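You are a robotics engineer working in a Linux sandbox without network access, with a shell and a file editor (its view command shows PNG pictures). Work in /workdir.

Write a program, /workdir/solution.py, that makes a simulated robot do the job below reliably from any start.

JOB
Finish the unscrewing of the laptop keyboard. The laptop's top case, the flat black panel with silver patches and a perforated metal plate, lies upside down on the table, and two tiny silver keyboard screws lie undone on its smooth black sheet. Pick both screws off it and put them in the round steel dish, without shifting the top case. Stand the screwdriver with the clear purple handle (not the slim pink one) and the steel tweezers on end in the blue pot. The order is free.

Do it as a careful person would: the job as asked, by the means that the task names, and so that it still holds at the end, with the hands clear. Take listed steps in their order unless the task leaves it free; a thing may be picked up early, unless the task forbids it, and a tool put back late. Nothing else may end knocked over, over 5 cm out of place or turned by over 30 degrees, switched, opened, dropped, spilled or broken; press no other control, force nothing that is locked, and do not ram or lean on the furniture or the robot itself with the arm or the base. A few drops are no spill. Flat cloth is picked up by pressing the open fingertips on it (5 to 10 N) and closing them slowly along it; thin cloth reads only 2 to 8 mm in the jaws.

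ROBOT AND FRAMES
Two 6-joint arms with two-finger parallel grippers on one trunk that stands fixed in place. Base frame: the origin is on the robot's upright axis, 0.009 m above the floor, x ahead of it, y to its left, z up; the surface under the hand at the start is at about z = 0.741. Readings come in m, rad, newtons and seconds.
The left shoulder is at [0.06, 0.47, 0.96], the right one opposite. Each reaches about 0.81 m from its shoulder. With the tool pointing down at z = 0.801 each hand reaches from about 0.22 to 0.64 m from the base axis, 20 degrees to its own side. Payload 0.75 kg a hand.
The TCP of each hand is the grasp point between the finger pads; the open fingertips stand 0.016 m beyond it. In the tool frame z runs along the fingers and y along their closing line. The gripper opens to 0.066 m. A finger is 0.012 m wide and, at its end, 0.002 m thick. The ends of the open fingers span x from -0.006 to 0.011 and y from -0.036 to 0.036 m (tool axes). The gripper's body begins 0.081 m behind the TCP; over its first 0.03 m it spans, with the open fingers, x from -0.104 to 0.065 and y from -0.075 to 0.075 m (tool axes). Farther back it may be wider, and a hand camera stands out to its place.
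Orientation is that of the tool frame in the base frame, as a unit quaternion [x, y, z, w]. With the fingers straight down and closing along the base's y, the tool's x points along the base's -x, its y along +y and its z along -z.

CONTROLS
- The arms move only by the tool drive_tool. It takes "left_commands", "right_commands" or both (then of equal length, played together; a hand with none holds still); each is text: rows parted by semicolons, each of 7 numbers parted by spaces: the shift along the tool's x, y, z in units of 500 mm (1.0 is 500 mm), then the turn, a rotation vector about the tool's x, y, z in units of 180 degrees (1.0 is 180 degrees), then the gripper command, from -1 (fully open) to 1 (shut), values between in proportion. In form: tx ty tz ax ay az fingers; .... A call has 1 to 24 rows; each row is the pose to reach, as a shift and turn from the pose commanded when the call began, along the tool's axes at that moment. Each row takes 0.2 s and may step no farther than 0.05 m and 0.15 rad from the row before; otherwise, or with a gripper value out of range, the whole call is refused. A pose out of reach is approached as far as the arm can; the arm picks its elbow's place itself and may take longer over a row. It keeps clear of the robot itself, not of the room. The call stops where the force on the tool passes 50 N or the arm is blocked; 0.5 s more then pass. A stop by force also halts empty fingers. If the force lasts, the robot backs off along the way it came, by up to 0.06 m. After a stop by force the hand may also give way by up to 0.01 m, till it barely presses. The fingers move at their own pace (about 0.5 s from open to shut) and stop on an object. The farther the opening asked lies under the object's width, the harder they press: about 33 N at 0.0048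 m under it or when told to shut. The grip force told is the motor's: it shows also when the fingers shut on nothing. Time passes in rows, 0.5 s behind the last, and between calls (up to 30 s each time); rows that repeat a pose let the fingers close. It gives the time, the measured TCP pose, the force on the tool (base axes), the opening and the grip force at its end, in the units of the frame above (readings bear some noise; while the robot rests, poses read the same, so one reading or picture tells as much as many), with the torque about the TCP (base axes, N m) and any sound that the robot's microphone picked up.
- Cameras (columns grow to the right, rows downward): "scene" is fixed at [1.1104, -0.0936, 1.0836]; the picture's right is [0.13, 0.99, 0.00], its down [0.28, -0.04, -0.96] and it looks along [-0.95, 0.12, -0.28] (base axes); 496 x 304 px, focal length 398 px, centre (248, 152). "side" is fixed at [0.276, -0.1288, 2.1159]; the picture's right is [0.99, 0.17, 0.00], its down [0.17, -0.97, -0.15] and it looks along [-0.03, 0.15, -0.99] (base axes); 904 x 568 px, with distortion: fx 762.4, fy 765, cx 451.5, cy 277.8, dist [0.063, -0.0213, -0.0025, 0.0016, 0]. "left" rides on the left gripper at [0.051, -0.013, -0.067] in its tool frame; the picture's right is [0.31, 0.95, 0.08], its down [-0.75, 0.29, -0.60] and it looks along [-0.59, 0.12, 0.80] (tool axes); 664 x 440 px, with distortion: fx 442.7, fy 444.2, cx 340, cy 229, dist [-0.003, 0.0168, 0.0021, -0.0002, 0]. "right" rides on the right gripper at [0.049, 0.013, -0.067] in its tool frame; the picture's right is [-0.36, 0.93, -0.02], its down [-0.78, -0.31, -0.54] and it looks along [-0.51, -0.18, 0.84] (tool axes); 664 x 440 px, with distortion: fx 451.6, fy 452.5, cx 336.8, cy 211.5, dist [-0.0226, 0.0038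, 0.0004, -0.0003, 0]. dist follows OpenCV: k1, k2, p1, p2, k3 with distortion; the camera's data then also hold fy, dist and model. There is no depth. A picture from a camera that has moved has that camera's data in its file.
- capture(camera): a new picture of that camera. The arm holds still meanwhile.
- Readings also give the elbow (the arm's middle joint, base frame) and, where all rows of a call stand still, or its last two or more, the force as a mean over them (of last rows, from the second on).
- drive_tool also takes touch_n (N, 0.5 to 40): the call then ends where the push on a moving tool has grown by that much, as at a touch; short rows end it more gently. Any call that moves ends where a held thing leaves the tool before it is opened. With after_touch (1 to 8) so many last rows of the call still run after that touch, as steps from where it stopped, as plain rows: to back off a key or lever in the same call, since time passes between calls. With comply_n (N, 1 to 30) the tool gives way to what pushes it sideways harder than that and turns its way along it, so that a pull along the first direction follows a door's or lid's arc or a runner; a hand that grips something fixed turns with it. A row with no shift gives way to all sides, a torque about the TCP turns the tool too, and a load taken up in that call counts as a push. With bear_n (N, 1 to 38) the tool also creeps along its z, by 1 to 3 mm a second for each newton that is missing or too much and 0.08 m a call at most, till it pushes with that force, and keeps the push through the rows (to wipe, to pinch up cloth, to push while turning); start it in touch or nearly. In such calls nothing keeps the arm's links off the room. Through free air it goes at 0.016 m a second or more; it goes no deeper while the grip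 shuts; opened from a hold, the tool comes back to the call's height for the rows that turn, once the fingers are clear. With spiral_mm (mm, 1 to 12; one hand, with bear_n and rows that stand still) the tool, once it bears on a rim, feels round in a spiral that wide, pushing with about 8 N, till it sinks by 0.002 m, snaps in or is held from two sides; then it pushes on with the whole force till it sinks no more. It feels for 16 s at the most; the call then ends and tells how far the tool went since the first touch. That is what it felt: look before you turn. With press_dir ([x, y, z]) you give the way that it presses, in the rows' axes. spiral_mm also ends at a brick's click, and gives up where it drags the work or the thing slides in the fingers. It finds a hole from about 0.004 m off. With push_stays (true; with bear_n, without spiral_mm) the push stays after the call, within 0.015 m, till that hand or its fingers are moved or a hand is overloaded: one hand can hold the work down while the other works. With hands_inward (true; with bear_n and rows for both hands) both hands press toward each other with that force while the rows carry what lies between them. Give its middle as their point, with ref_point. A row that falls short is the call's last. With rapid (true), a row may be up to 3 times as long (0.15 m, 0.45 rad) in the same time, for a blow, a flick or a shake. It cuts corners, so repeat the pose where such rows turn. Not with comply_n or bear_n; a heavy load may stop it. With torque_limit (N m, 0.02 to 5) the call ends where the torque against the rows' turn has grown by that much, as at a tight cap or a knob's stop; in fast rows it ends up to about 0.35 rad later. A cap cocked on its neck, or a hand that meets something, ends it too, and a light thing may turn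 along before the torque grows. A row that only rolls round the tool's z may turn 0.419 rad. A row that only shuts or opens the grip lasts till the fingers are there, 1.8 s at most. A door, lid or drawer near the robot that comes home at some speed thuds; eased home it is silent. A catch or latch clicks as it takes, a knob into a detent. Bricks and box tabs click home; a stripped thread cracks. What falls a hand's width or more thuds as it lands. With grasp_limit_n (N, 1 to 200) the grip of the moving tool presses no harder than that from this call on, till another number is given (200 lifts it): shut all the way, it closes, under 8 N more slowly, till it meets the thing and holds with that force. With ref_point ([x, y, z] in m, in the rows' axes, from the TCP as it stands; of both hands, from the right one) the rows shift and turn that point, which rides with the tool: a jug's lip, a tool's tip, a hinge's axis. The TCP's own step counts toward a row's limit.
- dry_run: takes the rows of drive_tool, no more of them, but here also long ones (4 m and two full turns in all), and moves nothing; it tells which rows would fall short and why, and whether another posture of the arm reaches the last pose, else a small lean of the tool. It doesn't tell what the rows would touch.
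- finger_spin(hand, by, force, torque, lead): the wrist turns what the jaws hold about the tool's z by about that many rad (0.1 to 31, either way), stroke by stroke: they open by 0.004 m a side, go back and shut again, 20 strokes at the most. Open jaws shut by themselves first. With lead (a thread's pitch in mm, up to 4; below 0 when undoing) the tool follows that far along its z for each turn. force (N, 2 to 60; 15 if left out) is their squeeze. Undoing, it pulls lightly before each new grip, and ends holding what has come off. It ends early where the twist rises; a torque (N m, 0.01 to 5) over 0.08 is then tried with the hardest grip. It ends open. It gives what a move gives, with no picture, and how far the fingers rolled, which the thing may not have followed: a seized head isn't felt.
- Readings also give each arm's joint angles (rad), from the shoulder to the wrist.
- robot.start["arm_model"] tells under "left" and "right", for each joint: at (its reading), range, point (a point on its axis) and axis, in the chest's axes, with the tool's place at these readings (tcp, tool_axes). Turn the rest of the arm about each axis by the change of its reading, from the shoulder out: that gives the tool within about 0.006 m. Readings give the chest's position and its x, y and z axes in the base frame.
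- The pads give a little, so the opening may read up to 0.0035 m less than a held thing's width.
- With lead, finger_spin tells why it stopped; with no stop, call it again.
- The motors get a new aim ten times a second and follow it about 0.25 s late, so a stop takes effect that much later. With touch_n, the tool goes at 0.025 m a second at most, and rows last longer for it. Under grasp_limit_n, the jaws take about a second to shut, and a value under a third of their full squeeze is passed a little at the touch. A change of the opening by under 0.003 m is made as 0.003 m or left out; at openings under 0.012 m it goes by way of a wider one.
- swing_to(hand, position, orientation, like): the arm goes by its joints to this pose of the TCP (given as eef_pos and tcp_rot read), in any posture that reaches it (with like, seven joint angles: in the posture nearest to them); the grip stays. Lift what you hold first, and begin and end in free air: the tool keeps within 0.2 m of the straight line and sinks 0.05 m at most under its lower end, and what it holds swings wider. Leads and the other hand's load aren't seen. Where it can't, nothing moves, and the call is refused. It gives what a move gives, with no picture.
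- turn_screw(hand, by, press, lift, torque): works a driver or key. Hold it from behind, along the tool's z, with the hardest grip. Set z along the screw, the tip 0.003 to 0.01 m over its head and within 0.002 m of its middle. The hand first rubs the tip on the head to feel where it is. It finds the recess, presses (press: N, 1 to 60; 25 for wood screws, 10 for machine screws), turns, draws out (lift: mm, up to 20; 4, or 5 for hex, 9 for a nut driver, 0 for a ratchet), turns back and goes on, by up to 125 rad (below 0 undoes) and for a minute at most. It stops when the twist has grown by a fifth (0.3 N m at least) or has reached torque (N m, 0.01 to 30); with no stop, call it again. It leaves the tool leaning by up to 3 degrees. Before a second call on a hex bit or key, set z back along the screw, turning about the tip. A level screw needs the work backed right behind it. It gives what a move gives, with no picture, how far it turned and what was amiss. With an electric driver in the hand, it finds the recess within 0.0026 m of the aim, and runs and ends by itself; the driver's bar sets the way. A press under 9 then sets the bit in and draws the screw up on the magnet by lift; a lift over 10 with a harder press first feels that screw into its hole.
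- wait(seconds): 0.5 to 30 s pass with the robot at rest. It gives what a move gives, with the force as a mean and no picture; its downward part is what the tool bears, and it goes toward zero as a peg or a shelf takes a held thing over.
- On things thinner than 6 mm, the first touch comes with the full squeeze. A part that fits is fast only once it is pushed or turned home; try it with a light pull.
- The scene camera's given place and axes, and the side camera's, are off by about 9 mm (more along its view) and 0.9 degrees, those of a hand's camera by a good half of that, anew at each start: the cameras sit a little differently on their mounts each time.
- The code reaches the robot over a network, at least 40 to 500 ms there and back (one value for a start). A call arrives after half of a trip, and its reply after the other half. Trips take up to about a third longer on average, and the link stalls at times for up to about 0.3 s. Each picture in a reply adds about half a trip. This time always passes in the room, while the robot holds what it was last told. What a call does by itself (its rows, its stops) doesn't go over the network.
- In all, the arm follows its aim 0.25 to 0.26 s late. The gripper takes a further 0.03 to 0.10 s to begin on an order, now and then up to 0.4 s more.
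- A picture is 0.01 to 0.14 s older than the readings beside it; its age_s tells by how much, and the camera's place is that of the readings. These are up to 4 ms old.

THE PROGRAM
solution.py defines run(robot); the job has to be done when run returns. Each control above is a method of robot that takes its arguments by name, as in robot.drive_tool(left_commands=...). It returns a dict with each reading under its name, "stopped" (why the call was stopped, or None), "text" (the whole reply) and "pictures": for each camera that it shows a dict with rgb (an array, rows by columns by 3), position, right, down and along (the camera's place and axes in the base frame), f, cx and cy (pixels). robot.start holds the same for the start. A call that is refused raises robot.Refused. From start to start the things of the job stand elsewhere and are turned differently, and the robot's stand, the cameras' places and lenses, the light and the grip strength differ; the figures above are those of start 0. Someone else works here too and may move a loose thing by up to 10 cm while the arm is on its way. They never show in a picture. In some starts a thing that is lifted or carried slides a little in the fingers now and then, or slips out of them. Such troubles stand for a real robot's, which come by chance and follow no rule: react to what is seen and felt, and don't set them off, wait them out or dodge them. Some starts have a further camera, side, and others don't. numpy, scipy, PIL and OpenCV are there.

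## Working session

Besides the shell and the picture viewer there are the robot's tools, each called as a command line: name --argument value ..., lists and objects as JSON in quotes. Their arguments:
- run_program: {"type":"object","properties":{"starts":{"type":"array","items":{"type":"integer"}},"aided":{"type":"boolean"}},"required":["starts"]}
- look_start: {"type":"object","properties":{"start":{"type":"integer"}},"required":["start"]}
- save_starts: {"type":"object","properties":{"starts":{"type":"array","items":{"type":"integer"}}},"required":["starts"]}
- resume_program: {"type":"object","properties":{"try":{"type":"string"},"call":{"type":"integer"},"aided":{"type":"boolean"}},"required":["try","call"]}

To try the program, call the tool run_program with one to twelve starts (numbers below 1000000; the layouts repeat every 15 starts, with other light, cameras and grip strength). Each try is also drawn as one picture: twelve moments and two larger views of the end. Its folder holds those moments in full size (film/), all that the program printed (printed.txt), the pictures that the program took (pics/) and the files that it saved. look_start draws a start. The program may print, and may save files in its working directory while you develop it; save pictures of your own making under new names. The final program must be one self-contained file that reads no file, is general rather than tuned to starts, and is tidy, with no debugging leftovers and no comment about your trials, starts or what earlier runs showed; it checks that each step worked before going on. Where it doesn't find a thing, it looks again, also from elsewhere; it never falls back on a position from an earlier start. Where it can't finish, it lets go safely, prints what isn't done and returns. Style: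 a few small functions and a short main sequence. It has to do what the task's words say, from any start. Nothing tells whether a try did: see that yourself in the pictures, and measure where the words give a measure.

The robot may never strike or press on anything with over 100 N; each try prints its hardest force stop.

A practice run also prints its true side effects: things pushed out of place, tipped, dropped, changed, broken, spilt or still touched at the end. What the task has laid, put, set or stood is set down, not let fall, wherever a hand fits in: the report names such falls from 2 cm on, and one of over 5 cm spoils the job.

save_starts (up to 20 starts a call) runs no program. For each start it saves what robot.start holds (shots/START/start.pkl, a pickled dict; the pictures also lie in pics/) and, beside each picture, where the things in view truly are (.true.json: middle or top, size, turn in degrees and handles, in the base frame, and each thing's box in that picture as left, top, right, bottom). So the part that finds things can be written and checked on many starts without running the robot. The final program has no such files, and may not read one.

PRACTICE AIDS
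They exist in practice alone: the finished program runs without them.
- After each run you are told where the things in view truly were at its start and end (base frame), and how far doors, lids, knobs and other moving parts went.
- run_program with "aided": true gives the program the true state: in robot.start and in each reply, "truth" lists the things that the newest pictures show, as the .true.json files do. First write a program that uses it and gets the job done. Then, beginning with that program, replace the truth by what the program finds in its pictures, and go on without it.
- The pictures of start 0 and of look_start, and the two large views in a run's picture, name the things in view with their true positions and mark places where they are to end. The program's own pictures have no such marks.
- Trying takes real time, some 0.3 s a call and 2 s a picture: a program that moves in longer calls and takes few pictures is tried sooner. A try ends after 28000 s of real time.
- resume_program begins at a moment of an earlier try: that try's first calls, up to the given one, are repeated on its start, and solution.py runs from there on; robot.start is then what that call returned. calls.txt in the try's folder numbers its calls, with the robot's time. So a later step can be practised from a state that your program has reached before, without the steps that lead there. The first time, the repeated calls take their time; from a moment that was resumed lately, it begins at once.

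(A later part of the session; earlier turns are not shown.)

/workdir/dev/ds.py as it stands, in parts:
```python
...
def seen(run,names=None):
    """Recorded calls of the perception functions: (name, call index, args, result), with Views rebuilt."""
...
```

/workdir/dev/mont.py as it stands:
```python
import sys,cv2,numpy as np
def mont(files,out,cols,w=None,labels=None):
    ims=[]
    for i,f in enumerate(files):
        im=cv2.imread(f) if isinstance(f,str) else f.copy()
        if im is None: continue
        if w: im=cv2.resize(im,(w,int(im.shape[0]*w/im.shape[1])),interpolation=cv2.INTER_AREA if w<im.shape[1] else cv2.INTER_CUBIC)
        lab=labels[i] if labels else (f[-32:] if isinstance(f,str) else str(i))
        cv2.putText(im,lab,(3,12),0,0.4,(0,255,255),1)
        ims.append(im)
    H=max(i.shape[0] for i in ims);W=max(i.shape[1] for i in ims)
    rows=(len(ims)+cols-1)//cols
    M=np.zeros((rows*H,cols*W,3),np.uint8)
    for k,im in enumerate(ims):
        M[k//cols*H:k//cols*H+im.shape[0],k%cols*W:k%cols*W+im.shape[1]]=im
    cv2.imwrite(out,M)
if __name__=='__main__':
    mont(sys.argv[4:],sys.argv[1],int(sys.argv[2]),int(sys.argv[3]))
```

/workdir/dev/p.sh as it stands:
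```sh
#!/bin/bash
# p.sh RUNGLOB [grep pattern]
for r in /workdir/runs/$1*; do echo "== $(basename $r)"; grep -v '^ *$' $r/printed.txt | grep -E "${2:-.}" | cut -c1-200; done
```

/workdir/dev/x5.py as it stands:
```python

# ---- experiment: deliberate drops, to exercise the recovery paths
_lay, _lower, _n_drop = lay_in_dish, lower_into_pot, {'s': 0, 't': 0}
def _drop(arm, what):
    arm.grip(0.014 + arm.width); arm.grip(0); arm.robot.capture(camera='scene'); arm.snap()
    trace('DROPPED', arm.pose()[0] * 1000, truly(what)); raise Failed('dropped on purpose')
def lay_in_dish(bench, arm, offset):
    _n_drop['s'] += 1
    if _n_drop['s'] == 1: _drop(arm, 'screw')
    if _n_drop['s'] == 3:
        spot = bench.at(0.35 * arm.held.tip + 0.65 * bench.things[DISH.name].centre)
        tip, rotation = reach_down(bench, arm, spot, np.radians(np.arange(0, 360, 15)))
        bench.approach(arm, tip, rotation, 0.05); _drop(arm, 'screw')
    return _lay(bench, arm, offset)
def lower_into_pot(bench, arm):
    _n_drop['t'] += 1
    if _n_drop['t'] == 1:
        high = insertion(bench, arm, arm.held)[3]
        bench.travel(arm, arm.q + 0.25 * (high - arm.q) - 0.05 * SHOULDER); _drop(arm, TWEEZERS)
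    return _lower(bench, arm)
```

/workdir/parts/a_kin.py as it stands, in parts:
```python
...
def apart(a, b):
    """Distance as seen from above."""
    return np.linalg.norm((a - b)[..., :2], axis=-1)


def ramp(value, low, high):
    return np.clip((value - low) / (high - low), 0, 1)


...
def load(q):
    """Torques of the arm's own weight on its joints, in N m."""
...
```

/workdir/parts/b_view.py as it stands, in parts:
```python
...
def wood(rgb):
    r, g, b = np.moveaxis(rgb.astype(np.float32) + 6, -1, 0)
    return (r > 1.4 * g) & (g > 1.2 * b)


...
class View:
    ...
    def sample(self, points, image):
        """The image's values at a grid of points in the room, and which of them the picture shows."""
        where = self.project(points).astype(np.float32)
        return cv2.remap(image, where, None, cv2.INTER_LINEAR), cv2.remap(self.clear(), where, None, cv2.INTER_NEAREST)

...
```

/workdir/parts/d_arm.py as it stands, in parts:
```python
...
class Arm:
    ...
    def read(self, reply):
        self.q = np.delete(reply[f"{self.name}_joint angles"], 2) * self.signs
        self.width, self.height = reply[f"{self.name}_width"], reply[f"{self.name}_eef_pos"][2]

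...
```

```bash
cd /workdir; cat /sys/fs/cgroup/memory.events /sys/fs/cgroup/memory.max /sys/fs/cgroup/memory.peak 2>/dev/null; dmesg 2>/dev/null | tail -3; free -m; dev/p.sh 024 "DROPPED|^Not|^Done|locate tweezers" | cut -c1-150; ls runs/024_*/log.pkl
```

```text
               total        used        free      shared  buff/cache   available
Mem:            3984         341        3255          13         618        3642
Swap:              0           0           0
== 024_start60
217/131 DROPPED [ 289.9 -103.1  787.1] <273 -180 748.0 t0>
578/305 locate tweezers [ 520.6 -176.1  740.6] 356.5 0.72 <521 -175 742 y-3.0 t0 z[0.741, 0.742]>
635/335 DROPPED [514.4 -78.5 857.8] <584 -62 746 y-30.0 t177 z[0.742, 0.75]>
656/343 locate tweezers [583.6 -63.6 740.5] 330.0 0.1 <584 -62 746 y-30.0 t177 z[0.742, 0.75]>
662/346 locate tweezers [603.1 -75.1 740.5] 330.0 0.38 <584 -62 746 y-30.0 t177 z[0.742, 0.75]>
671/349 locate tweezers [584.1 -64.1 740.5] 329.5 0.85 <584 -62 746 y-30.0 t177 z[0.742, 0.75]>
730/378 locate tweezers [ 537.2 -101.3  740.5] 322.5 0.79 <538 -99 746 y-37.0 t177 z[0.742, 0.75]>
Not done: second screw into the dish
== 024_start61
213/150 DROPPED [ 296.7 -140.   793.2] <289 -94 754.0 t0> <301 -131 754.0 t61>
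453/305 locate tweezers [ 622.3 -156.3  745.8] 14.0 0.75 <617 -159 748 y14.0 t0 z[0.747, 0.748]>
533/334 DROPPED [578.6 -88.8 848.9] <624 -100 751 y-19.0 t90 z[0.747, 0.756]>
549/342 locate tweezers [628.8 -94.8 745.9] 340.5 0.19 <624 -100 751 y-19.0 t90 z[0.747, 0.756]>
556/345 locate tweezers [629.8 -89.8 745.8] 344.0 0.33 <624 -100 751 y-19.0 t90 z[0.747, 0.756]>
586/360 locate tweezers [629.3 -96.3 745.7] 340.5 0.15 <624 -100 751 y-19.0 t90 z[0.747, 0.756]>
592/363 locate tweezers [630.3 -91.3 745.7] 344.5 0.29 <624 -100 751 y-19.0 t90 z[0.747, 0.756]>
624/380 locate tweezers [629.3 -96.3 745.6] 340.5 0.15 <624 -100 751 y-19.0 t90 z[0.747, 0.756]>
629/383 locate tweezers [630.3 -91.8 745.5] 344.5 0.26 <624 -100 751 y-19.0 t90 z[0.747, 0.756]>
662/399 locate tweezers [630.3 -96.3 745.3] 340.5 0.15 <624 -100 751 y-19.0 t90 z[0.747, 0.756]>
668/402 locate tweezers [630.8 -95.3 745.4] 340.5 0.22 <624 -100 751 y-19.0 t90 z[0.747, 0.756]>
675/405 locate tweezers [631.3 -96.3 745.2] 340.5 0.17 <624 -100 751 y-19.0 t90 z[0.747, 0.756]>
682/408 locate tweezers [631.3 -91.3 745.1] 345.0 0.2 <624 -100 751 y-19.0 t90 z[0.747, 0.756]>
== 024_start62
179/135 DROPPED [ 280.  -161.9  788.9] <280 -129 751.0 t0> <287 -166 750.0 t59>
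== 024_start63
153/110 DROPPED [  31.1 -760.   809.1] <26 -752 767.0 t180>
378/267 locate tweezers [  204.1 -1051.1   758.5] 319.5 0.82 <196 -1054 760 y-41.0 t0 z[0.76, 0.761]>
421/296 DROPPED [  249.3 -1048.2   877.1] <289 -1131 779 y-19.0 t163 z[0.761, 0.797]>
444/307 locate tweezers [  214.1 -1096.1   758.4] 158.5 0.07 <289 -1131 779 y-19.0 t163 z[0.761, 0.797]>
450/310 locate tweezers [  249.6 -1110.1   758.5] 158.5 0.26 <289 -1131 779 y-19.0 t163 z[0.761, 0.797]>
== 024_start64
206/150 DROPPED [ 265.4 -115.1  802. ] <264 -80 762.0 t0> <272 -113 762.0 t180>
== 024_start66
131/108 DROPPED [ 251.7 -755.1  805. ] <261 -762 765.0 t180> <193 -768 765.0 t0>
305/252 DROPPED [ 386.2 -666.9  805. ] <409 -670 760.0 t180>
485/345 locate tweezers [ 351.4 -943.1  756.4] 252.0 0.78 <356 -941 759 y-108.0 t0 z[0.758, 0.759]>
528/376 DROPPED [ 438.1 -899.5  844.9] <387 -913 763 y-144.0 t177 z[0.759, 0.767]>
545/384 locate tweezers [ 381.9 -915.6  756.3] 216.0 0.86 <387 -913 763 y-144.0 t177 z[0.759, 0.767]>
== 024_start68
158/126 DROPPED [ 250.5 -187.7  787.9] <251 -154 748.0 t0> <252 -181 748.0 t180>
302/246 DROPPED [270.2 -38.  789.1] <263 10 746.0 t0> <292 -2 746.0 t180>
324/258 locate tweezers [ 478.9 -159.4  740.2] 279.0 0.78 <476 -157 741 y-81.0 t0 z[0.741, 0.742]>
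362/286 DROPPED [503.7 -39.6 854.1] <533 -83 745 y-83.0 t90 z[0.741, 0.749]>
384/295 locate tweezers [ 409.9 -167.9  740.1] 302.5 0.08 <533 -83 745 y-83.0 t90 z[0.741, 0.749]>
389/298 locate tweezers [540.9 -84.9 740. ] 280.0 0.13 <533 -83 745 y-83.0 t90 z[0.741, 0.749]>
395/301 locate tweezers [ 414.4 -132.4  739.8] 78.5 0.1 <533 -83 745 y-83.0 t90 z[0.741, 0.749]>
401/304 locate tweezers [542.9 -83.9 739.7] 279.0 0.18 <533 -83 745 y-83.0 t90 z[0.741, 0.749]>
Not done: tweezers into the pot
== 024_start69
227/152 DROPPED [ 276.5 -150.4  799.9] <292 -112 761.0 t0> <298 -135 761.0 t59>
458/290 locate tweezers [ 512.  -178.7  752.4] 278.0 0.8 <518 -176 755 y-81.0 t0 z[0.754, 0.756]>
547/323 DROPPED [540.7 -19.2 845.5] <571 -57 760 y-78.0 t177 z[0.756, 0.764]>
566/331 locate tweezers [ 438.5 -122.7  751.6] 299.0 0.07 <571 -57 760 y-78.0 t177 z[0.756, 0.764]>
573/334 locate tweezers [566.  -62.2 751.6] 282.0 0.67 <571 -57 760 y-78.0 t177 z[0.756, 0.764]>
668/390 locate tweezers [280.5 150.8 751.7] 269.5 0.7 <286 152 760 y-90.0 t177 z[0.756, 0.764]>
Not done: second screw into the dish
runs/024_start60/log.pkl
runs/024_start68/log.pkl
runs/024_start69/log.pkl
```

```bash
cd /workdir/dev; cat > t27.py <<'E'
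from ds import *
ims=[];out=[]
for run,pt in (('024_start69',(298,-135,761)),('024_start60',None),('024_start68',(252,-181,748))):
    L,S=seen(run,['specks']);k=0
    print(run,{(tuple(t['centre']),t.get('tilt')) for n,kw,r in L for t in r.get('truth',[]) if t['name']=='keyboard screw'})
    for n,i,a,r in S:
        if a[2]==[1,0,0] and a[1].shape[0]>300 and i>130:
            for v in a[0]:
                if (run,v.index) not in [o[:2] for o in out]: out.append((run,v.index,*v.sample(a[1],v.rgb),a[4]))
    del L,S
pickle.dump(out,open('sheet_drop.pkl','wb'))
print([(o[0][-2:],o[1]) for o in out])
sel=[o for run in ('69','60','68') for o in [o for o in out if o[0].endswith(run)][:6]]
mont([o[2][:300,100:500][::-1,:,::-1] for o in sel],'/workdir/v/m.png',4)
E
python3 t27.py
```

```text
024_start69 {((0.298, -0.136, 0.761), 61), ((0.363, 0.019, 0.793), 3), ((0.298, -0.135, 0.761), 59), ((0.361, 0.012, 0.771), 2), ((0.272, -0.165, 0.761), 0), ((0.292, -0.112, 0.761), 0), ((0.368, 0.027, 0.832), 7), ((0.363, 0.02, 0.793), 3), ((0.365, 0.008, 0.76), 180), ((0.36, 0.013, 0.771), 2), ((0.283, -0.15, 0.802), 6), ((0.291, -0.111, 0.761), 1), ((0.3, -0.097, 0.8), 4), ((0.303, -0.091, 0.822), 7), ((0.36, 0.012, 0.771), 2), ((0.298, -0.136, 0.761), 59), ((0.272, -0.166, 0.761), 0), ((0.364, 0.02, 0.793), 4), ((0.369, 0.027, 0.832), 7), ((0.361, 0.016, 0.774), 2)}
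024_start60 {((0.305, 0.085, 0.747), 6), ((0.306, 0.087, 0.757), 6), ((0.314, 0.103, 0.822), 12), ((0.288, -0.104, 0.79), 6), ((0.322, -0.097, 0.748), 180), ((0.29, -0.157, 0.809), 9), ((0.305, 0.086, 0.752), 6), ((0.307, 0.089, 0.759), 7), ((0.314, 0.104, 0.821), 12), ((0.307, 0.089, 0.761), 7), ((0.305, 0.084, 0.747), 0), ((0.331, -0.006, 0.83), 11), ((0.309, 0.095, 0.784), 9), ((0.305, 0.084, 0.748), 6), ((0.305, 0.087, 0.751), 6), ((0.31, 0.096, 0.785), 9), ((0.306, 0.087, 0.756), 6), ((0.273, -0.179, 0.748), 0), ((0.285, -0.164, 0.788), 5), ((0.279, -0.118, 0.748), 0), ((0.309, 0.094, 0.784), 9), ((0.278, -0.119, 0.748), 0), ((0.307, 0.09, 0.761), 7), ((0.305, 0.085, 0.752), 6), ((0.305, 0.086, 0.749), 6), ((0.307, 0.089, 0.76), 7), ((0.274, -0.18, 0.748), 0), ((0.273, -0.18, 0.748), 0), ((0.274, -0.179, 0.748), 0)}
024_start68 {((0.264, 0.012, 0.75), 1), ((0.265, -0.163, 0.79), 173), ((0.266, -0.035, 0.79), 175), ((0.252, -0.181, 0.748), 180), ((0.266, -0.131, 0.808), 9), ((0.265, 0.013, 0.757), 2), ((0.232, -0.207, 0.748), 1), ((0.263, 0.01, 0.746), 0), ((0.273, 0.029, 0.815), 9), ((0.268, -0.034, 0.79), 174), ((0.272, -0.029, 0.812), 171), ((0.251, -0.155, 0.748), 0), ((0.264, 0.011, 0.747), 1), ((0.272, -0.028, 0.812), 171), ((0.232, -0.207, 0.748), 0), ((0.267, -0.034, 0.79), 174), ((0.251, -0.154, 0.748), 0), ((0.252, -0.154, 0.748), 0), ((0.268, 0.02, 0.779), 4), ((0.262, -0.139, 0.788), 6), ((0.266, 0.013, 0.755), 2), ((0.247, -0.187, 0.788), 7), ((0.292, -0.002, 0.746), 180), ((0.253, -0.181, 0.748), 180), ((0.266, 0.014, 0.759), 2), ((0.27, -0.156, 0.809), 171), ((0.263, 0.01, 0.746), 1), ((0.266, 0.013, 0.756), 2), ((0.265, 0.013, 0.752), 2), ((0.233, -0.207, 0.748), 0), ((0.264, 0.011, 0.749), 1)}
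[('69', 164), ('69', 167), ('69', 221), ('69', 224), ('69', 227), ('69', 230), ('69', 604), ('69', 607), ('69', 610), ('69', 613), ('69', 786), ('69', 789), ('69', 792), ('69', 795), ('60', 144), ('60', 147), ('60', 212), ('60', 215), ('60', 235), ('60', 238), ('60', 241), ('60', 245), ('60', 580), ('60', 583), ('60', 586), ('60', 589), ('60', 743), ('60', 746), ('60', 749), ('60', 752), ('68', 138), ('68', 141), ('68', 203), ('68', 206)]
```

View /workdir/v/m.png

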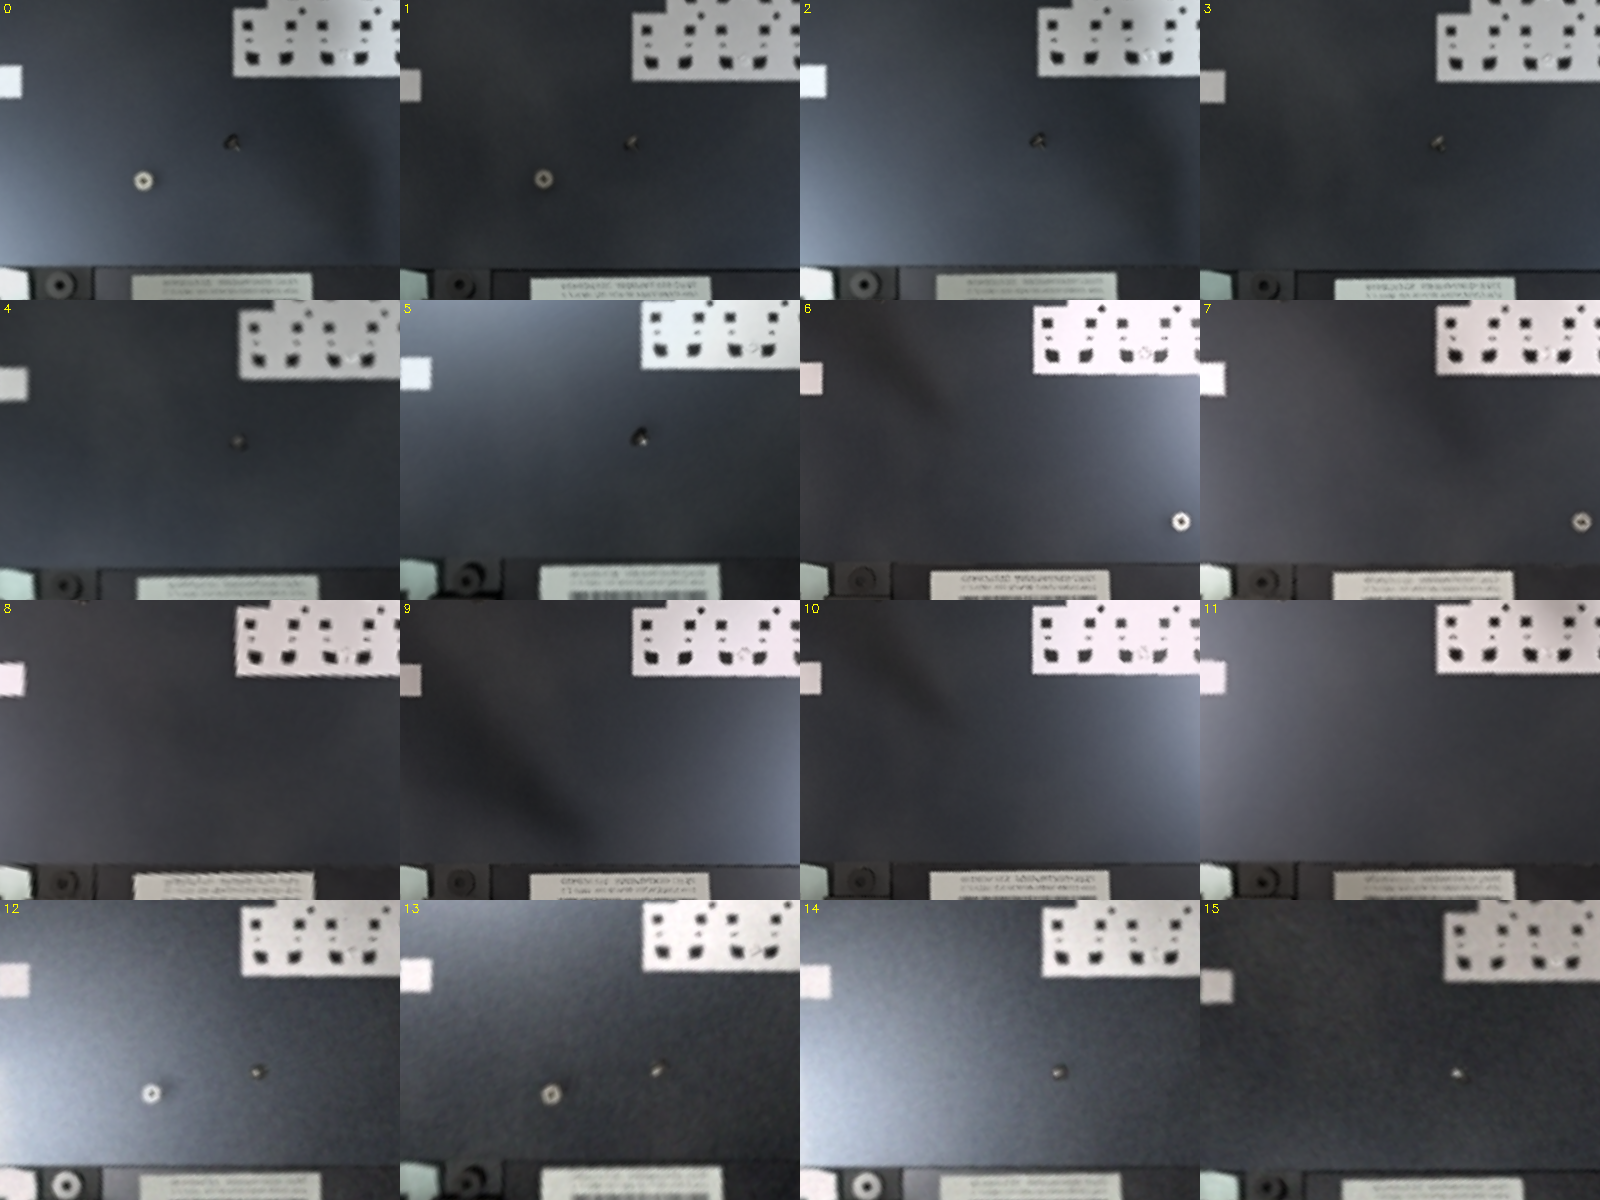

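```bash
cd /workdir/dev; cat > t28.py <<'E'
# cache of all specks inputs (orthophotos) with true screw cells
from ds import *
os.makedirs('sp',exist_ok=True)
for d in sorted(glob.glob('/workdir/runs/0[12]*/seen.pkl'))[int(sys.argv[1])::2]:
    run=d.split('/')[-2]
    if run<'016' or os.path.exists(f'sp/{run}.pkl'): continue
    L,S=seen(run,['specks']);out=[]
    for n,i,a,r in S:
        kind='hover' if a[1].shape[0]<120 else {'[1, 0, 0]':'sheet','[0, -1, 0]':'dish','[-1, 0, 1]':'table'}[str(a[2])]
        T=[t['centre'] for j in range(max(i-8,0),i+1) for t in L[j][2].get('truth',[]) if t['name']=='keyboard screw' and L[j][0]=='capture']
        enc=lambda x: cv2.imencode('.png',x)[1]
        out.append(dict(run=run,i=i,kind=kind,corner=a[1][[0,0,1],[0,1,0]],ims=[tuple(map(enc,v.sample(a[1],v.rgb))) for v in a[0]],region=enc(np.uint8(a[4])) if len(a)>4 else None,old=r,truth=T))
    pickle.dump(out,open(f'sp/{run}.pkl','wb'));del L,S
E
python3 t28.py 0 & python3 t28.py 1; wait; du -sh sp
cat > t29.py <<'E'
from ds import *
K=float(sys.argv[1]);RING=int(sys.argv[2]);B=float(sys.argv[3])
def contrast(rgb):
    ring=np.float32(abs(np.hypot(*np.mgrid[-RING-1:RING+2,-RING-1:RING+2])-RING)<.7);spot=np.float32(ramp(np.hypot(*np.mgrid[-10:11,-10:11]),10,5))
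    light=cv2.GaussianBlur(np.log(rgb+np.float32(15)),(0,0),B);light-=cv2.blur(light,(61,61))
    ground=cv2.filter2D(light,-1,ring/ring.sum());m=cv2.filter2D(light,-1,spot/spot.sum());m2=cv2.filter2D(light**2,-1,spot/spot.sum())
    dev=np.sqrt(abs(m2-2*m*ground+ground**2).mean(-1));rough=np.sqrt(abs(cv2.filter2D(light**2,-1,ring/ring.sum())-ground**2).mean(-1))
    return dev-K*rough
R={}
for f in sorted(glob.glob('sp/*.pkl')):
  for o in pickle.load(open(f,'rb')):
    if o['kind']=='table' and o['i']>400: continue
    sc=[np.ma.array(contrast(cv2.imdecode(a,1)),mask=cv2.erode(cv2.imdecode(b,0),np.ones((9,9)))==0) for a,b in o['ims']]
    s=np.ma.median(np.ma.stack(sc),0).filled(0)*(1 if o['region'] is None else cv2.imdecode(o['region'],0))
    c=o['corner'];rows,cols=np.indices(s.shape);tr=[];fa=0;T=list(o['old'])+list(o['truth'])
    for _ in range(4):
        r,k=np.unravel_index(s.argmax(),s.shape);p=c[0]+k*(c[1]-c[0])+r*(c[2]-c[0])
        d=[apart(p,np.array(t)) for t in o['old']]
        if d and min(d)<.003: tr.append((s[r,k],min(d)*1000))
        elif o['run'][:3]=='024' and s[r,k]>.02 and any(apart(p,np.array(t))<.012 for t in o['truth']): print('new',o['run'],o['i'],o['kind'],round(s[r,k],3))
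        elif s[r,k]>fa: fa=s[r,k];at=(r,k)
        s[np.hypot(rows-r,cols-k)<20]=0
    if len(tr)<len(o['old']): print('miss',o['run'],o['i'],o['kind'])
    e=R.setdefault(o['kind'],[[],[],[]]);e[0]+=[(round(float(t[0]),3),o['run'][:3]+o['run'][9:],o['i']) for t in tr];e[1].append((round(float(fa),3),o['run'][:3]+o['run'][9:],o['i'],tuple(map(int,at)) if fa else 0));e[2]+=[t[1] for t in tr]
for k,e in R.items(): print(k,len(e[0]),'true',sorted(e[0])[:4],'\n  false',sorted(e[1],key=lambda x:-x[0])[:4],'\n  shift',np.percentile(e[2],[50,90,100]) if e[2] else '')
E
python3 t29.py 2 18 1 > /tmp/a.txt & python3 t29.py 1.5 16 1 > /tmp/b.txt; wait; cat /tmp/a.txt; echo; cat /tmp/b.txt
```

```text
251M	sp
new 024_start60 147 sheet 0.219
new 024_start60 223 hover 0.294
new 024_start60 238 sheet 0.302
new 024_start60 241 sheet 0.32
new 024_start60 245 sheet 0.329
new 024_start60 251 table 0.418
new 024_start60 251 table 0.274
new 024_start60 287 table 0.314
new 024_start60 583 sheet 0.213
new 024_start60 586 sheet 0.235
new 024_start60 589 sheet 0.264
new 024_start60 746 sheet 0.306
new 024_start60 749 sheet 0.341
new 024_start60 752 sheet 0.301
new 024_start69 167 sheet 0.206
new 024_start69 224 sheet 0.203
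new 024_start69 227 sheet 0.198
new 024_start69 230 sheet 0.202
new 024_start69 236 table 0.703
new 024_start69 272 table 0.613
new 024_start69 607 sheet 0.329
new 024_start69 610 sheet 0.532
new 024_start69 613 sheet 0.389
new 024_start69 789 sheet 0.13
new 024_start69 792 sheet 0.149
new 024_start69 795 sheet 0.272
dish 179 true [(0.073, '01825', 131), (0.075, '01870', 198), (0.084, '023111', 213), (0.086, '01668', 211)] 
  false [(0.105, '01825', 195, (226, 164)), (0.1, '01825', 198, (227, 158)), (0.076, '023115', 66, (210, 43)), (0.04, '01668', 211, (263, 211))] 
  shift [0.25 0.5  1.27]
sheet 135 true [(0.242, '02468', 141), (0.25, '02460', 215), (0.253, '01678', 71), (0.269, '01773', 106)] 
  false [(0.326, '023115', 75, (439, 453)), (0.318, '02184', 100, (440, 449)), (0.313, '02184', 173, (440, 620)), (0.312, '022102', 105, (440, 621))] 
  shift [0.25 0.56 1.52]
hover 89 true [(0.167, '022105', 147), (0.203, '022103', 177), (0.204, '022105', 81), (0.217, '023108', 153)] 
  false [(0.0, '01628', 118, 0), (0.0, '01628', 177, 0), (0.0, '01664', 127, 0), (0.0, '01664', 190, 0)] 
  shift [0.25 0.72 1.35]
table 0 true [] 
  false [(1.228, '02460', 275, (495, 0)), (1.102, '02460', 257, (505, 677)), (1.059, '02469', 236, (0, 497)), (0.963, '02469', 242, (527, 494))] 
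  shift 

new 024_start60 147 sheet 0.225
new 024_start60 223 hover 0.335
new 024_start60 238 sheet 0.308
new 024_start60 241 sheet 0.321
new 024_start60 245 sheet 0.331
new 024_start60 251 table 0.424
new 024_start60 251 table 0.285
new 024_start60 287 table 0.319
new 024_start60 583 sheet 0.222
new 024_start60 586 sheet 0.235
new 024_start60 589 sheet 0.245
new 024_start60 746 sheet 0.313
new 024_start60 749 sheet 0.34
new 024_start60 752 sheet 0.295
new 024_start69 227 sheet 0.2
new 024_start69 230 sheet 0.207
new 024_start69 236 table 0.709
new 024_start69 272 table 0.615
new 024_start69 607 sheet 0.327
new 024_start69 610 sheet 0.525
new 024_start69 613 sheet 0.384
new 024_start69 792 sheet 0.146
new 024_start69 795 sheet 0.276
dish 179 true [(0.075, '01825', 131), (0.076, '023111', 213), (0.077, '01870', 198), (0.081, '01668', 211)] 
  false [(0.135, '01825', 195, (226, 165)), (0.115, '01825', 198, (227, 164)), (0.087, '023115', 66, (210, 42)), (0.081, '022104', 215, (268, 194))] 
  shift [0.25 0.35 2.37]
sheet 135 true [(0.251, '02468', 141), (0.255, '02460', 215), (0.279, '01773', 165), (0.285, '023112', 100)] 
  false [(0.569, '02181', 136, (240, 344)), (0.463, '02469', 167, (439, 618)), (0.454, '02469', 224, (439, 622)), (0.45, '02469', 122, (440, 618))] 
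  shift [0.25 0.5  1.03]
hover 89 true [(0.235, '022105', 147), (0.251, '022105', 81), (0.252, '022103', 177), (0.26, '023108', 153)] 
  false [(0.009, '022107', 92, (42, 29)), (0.0, '01628', 118, 0), (0.0, '01628', 177, 0), (0.0, '01664', 127, 0)] 
  shift [0.25 0.5  1.06]
table 0 true [] 
  false [(1.112, '02460', 257, (505, 677)), (0.991, '02460', 275, (495, 0)), (0.979, '02469', 236, (0, 498)), (0.957, '02469', 242, (527, 495))] 
  shift 
```

```bash
cd /workdir/dev; python3 - <<'E'
s=open('t29.py').read()
s=s.replace("(1 if o['region'] is None else cv2.imdecode(o['region'],0))","(cv2.blur(np.float32(wood(cv2.imdecode(o['ims'][0][0],1))),(49,49))>.7 if o['region'] is None else cv2.distanceTransform(cv2.imdecode(o['region'],0),cv2.DIST_L2,5)>{'hover':0,'sheet':16,'dish':16}[o['kind']])")
s=s.replace("print('new',o['run'],o['i'],o['kind'],round(s[r,k],3))","pass").replace('[:4]','[:7]')
open('t29.py','w').write(s)
E
python3 t29.py 2 18 1 > /tmp/a.txt & python3 t29.py 2.5 19 1 > /tmp/b.txt; wait; cat /tmp/a.txt; echo; cat /tmp/b.txt
```

```text
dish 179 true [(0.073, '01825', 131), (0.075, '01870', 198), (0.084, '023111', 213), (0.086, '01668', 211), (0.091, '022101', 135), (0.095, '022101', 138), (0.097, '01770', 204)] 
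  false [(0.105, '01825', 195, (226, 164)), (0.1, '01825', 198, (227, 158)), (0.04, '01668', 211, (263, 211)), (0.027, '01676', 179, (291, 245)), (0.026, '022106', 227, (292, 151)), (0.023, '01676', 176, (291, 248)), (0.022, '01668', 151, (320, 171))] 
  shift [0.25 0.5  1.27]
sheet 135 true [(0.234, '01678', 71), (0.242, '02468', 141), (0.25, '02460', 215), (0.258, '01755', 149), (0.269, '01773', 106), (0.27, '023112', 100), (0.271, '01773', 165)] 
  false [(0.058, '02460', 749, (44, 1136)), (0.052, '01825', 140, (384, 758)), (0.039, '01855', 156, (323, 75)), (0.032, '01773', 106, (51, 71)), (0.032, '01825', 79, (385, 756)), (0.032, '01825', 211, (385, 758)), (0.026, '023110', 180, (364, 1128))] 
  shift [0.25 0.75 1.52]
hover 89 true [(0.167, '022105', 147), (0.203, '022103', 177), (0.204, '022105', 81), (0.217, '023108', 153), (0.223, '01773', 171), (0.223, '02170', 148), (0.224, '01855', 90)] 
  false [(0.0, '01628', 118, 0), (0.0, '01628', 177, 0), (0.0, '01664', 127, 0), (0.0, '01664', 190, 0), (0.0, '01668', 102, 0), (0.0, '01668', 169, 0), (0.0, '01670', 84, 0)] 
  shift [0.25 0.72 1.35]
table 0 true [] 
  false [(0.334, '01825', 251, (482, 548)), (0.307, '02460', 287, (295, 262)), (0.292, '02460', 281, (270, 532)), (0.202, '02469', 266, (283, 451)), (0.157, '02469', 272, (105, 203)), (0.153, '02469', 278, (623, 204)), (0.15, '02460', 275, (431, 474))] 
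  shift 

dish 179 true [(0.071, '01870', 198), (0.078, '01668', 211), (0.078, '01825', 131), (0.081, '023111', 213), (0.09, '022101', 135), (0.094, '01770', 204), (0.094, '022101', 138)] 
  false [(0.092, '01825', 198, (228, 157)), (0.076, '01825', 195, (227, 163)), (0.022, '01668', 211, (265, 210)), (0.015, '01668', 151, (320, 171)), (0.015, '01676', 179, (251, 252)), (0.013, '01764', 171, (256, 254)), (0.013, '022105', 132, (275, 89))] 
  shift [0.25 0.5  1.25]
sheet 135 true [(0.198, '01678', 71), (0.208, '01755', 149), (0.235, '02468', 141), (0.239, '01773', 106), (0.244, '02460', 215), (0.253, '023112', 100), (0.261, '01773', 165)] 
  false [(0.017, '023115', 75, (296, 1129)), (0.013, '01855', 156, (323, 75)), (0.01, '023108', 73, (104, 588)), (0.009, '01728', 177, (81, 626)), (0.008, '023110', 180, (363, 1129)), (0.007, '01755', 149, (240, 272)), (0.007, '023114', 162, (317, 140))] 
  shift [0.25 0.77 1.82]
hover 89 true [(0.118, '022105', 147), (0.146, '022103', 177), (0.16, '022105', 81), (0.167, '01855', 90), (0.174, '01773', 171), (0.176, '023108', 153), (0.179, '02170', 148)] 
  false [(0.0, '01628', 118, 0), (0.0, '01628', 177, 0), (0.0, '01664', 127, 0), (0.0, '01664', 190, 0), (0.0, '01668', 102, 0), (0.0, '01668', 169, 0), (0.0, '01670', 84, 0)] 
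  shift [0.35 1.04 2.02]
table 0 true [] 
  false [(0.251, '01825', 251, (482, 548)), (0.25, '02460', 287, (295, 261)), (0.2, '02460', 281, (270, 532)), (0.118, '02469', 266, (283, 451)), (0.077, '02469', 272, (106, 203)), (0.059, '02469', 278, (623, 205)), (0.057, '02460', 275, (430, 473))] 
  shift 
```

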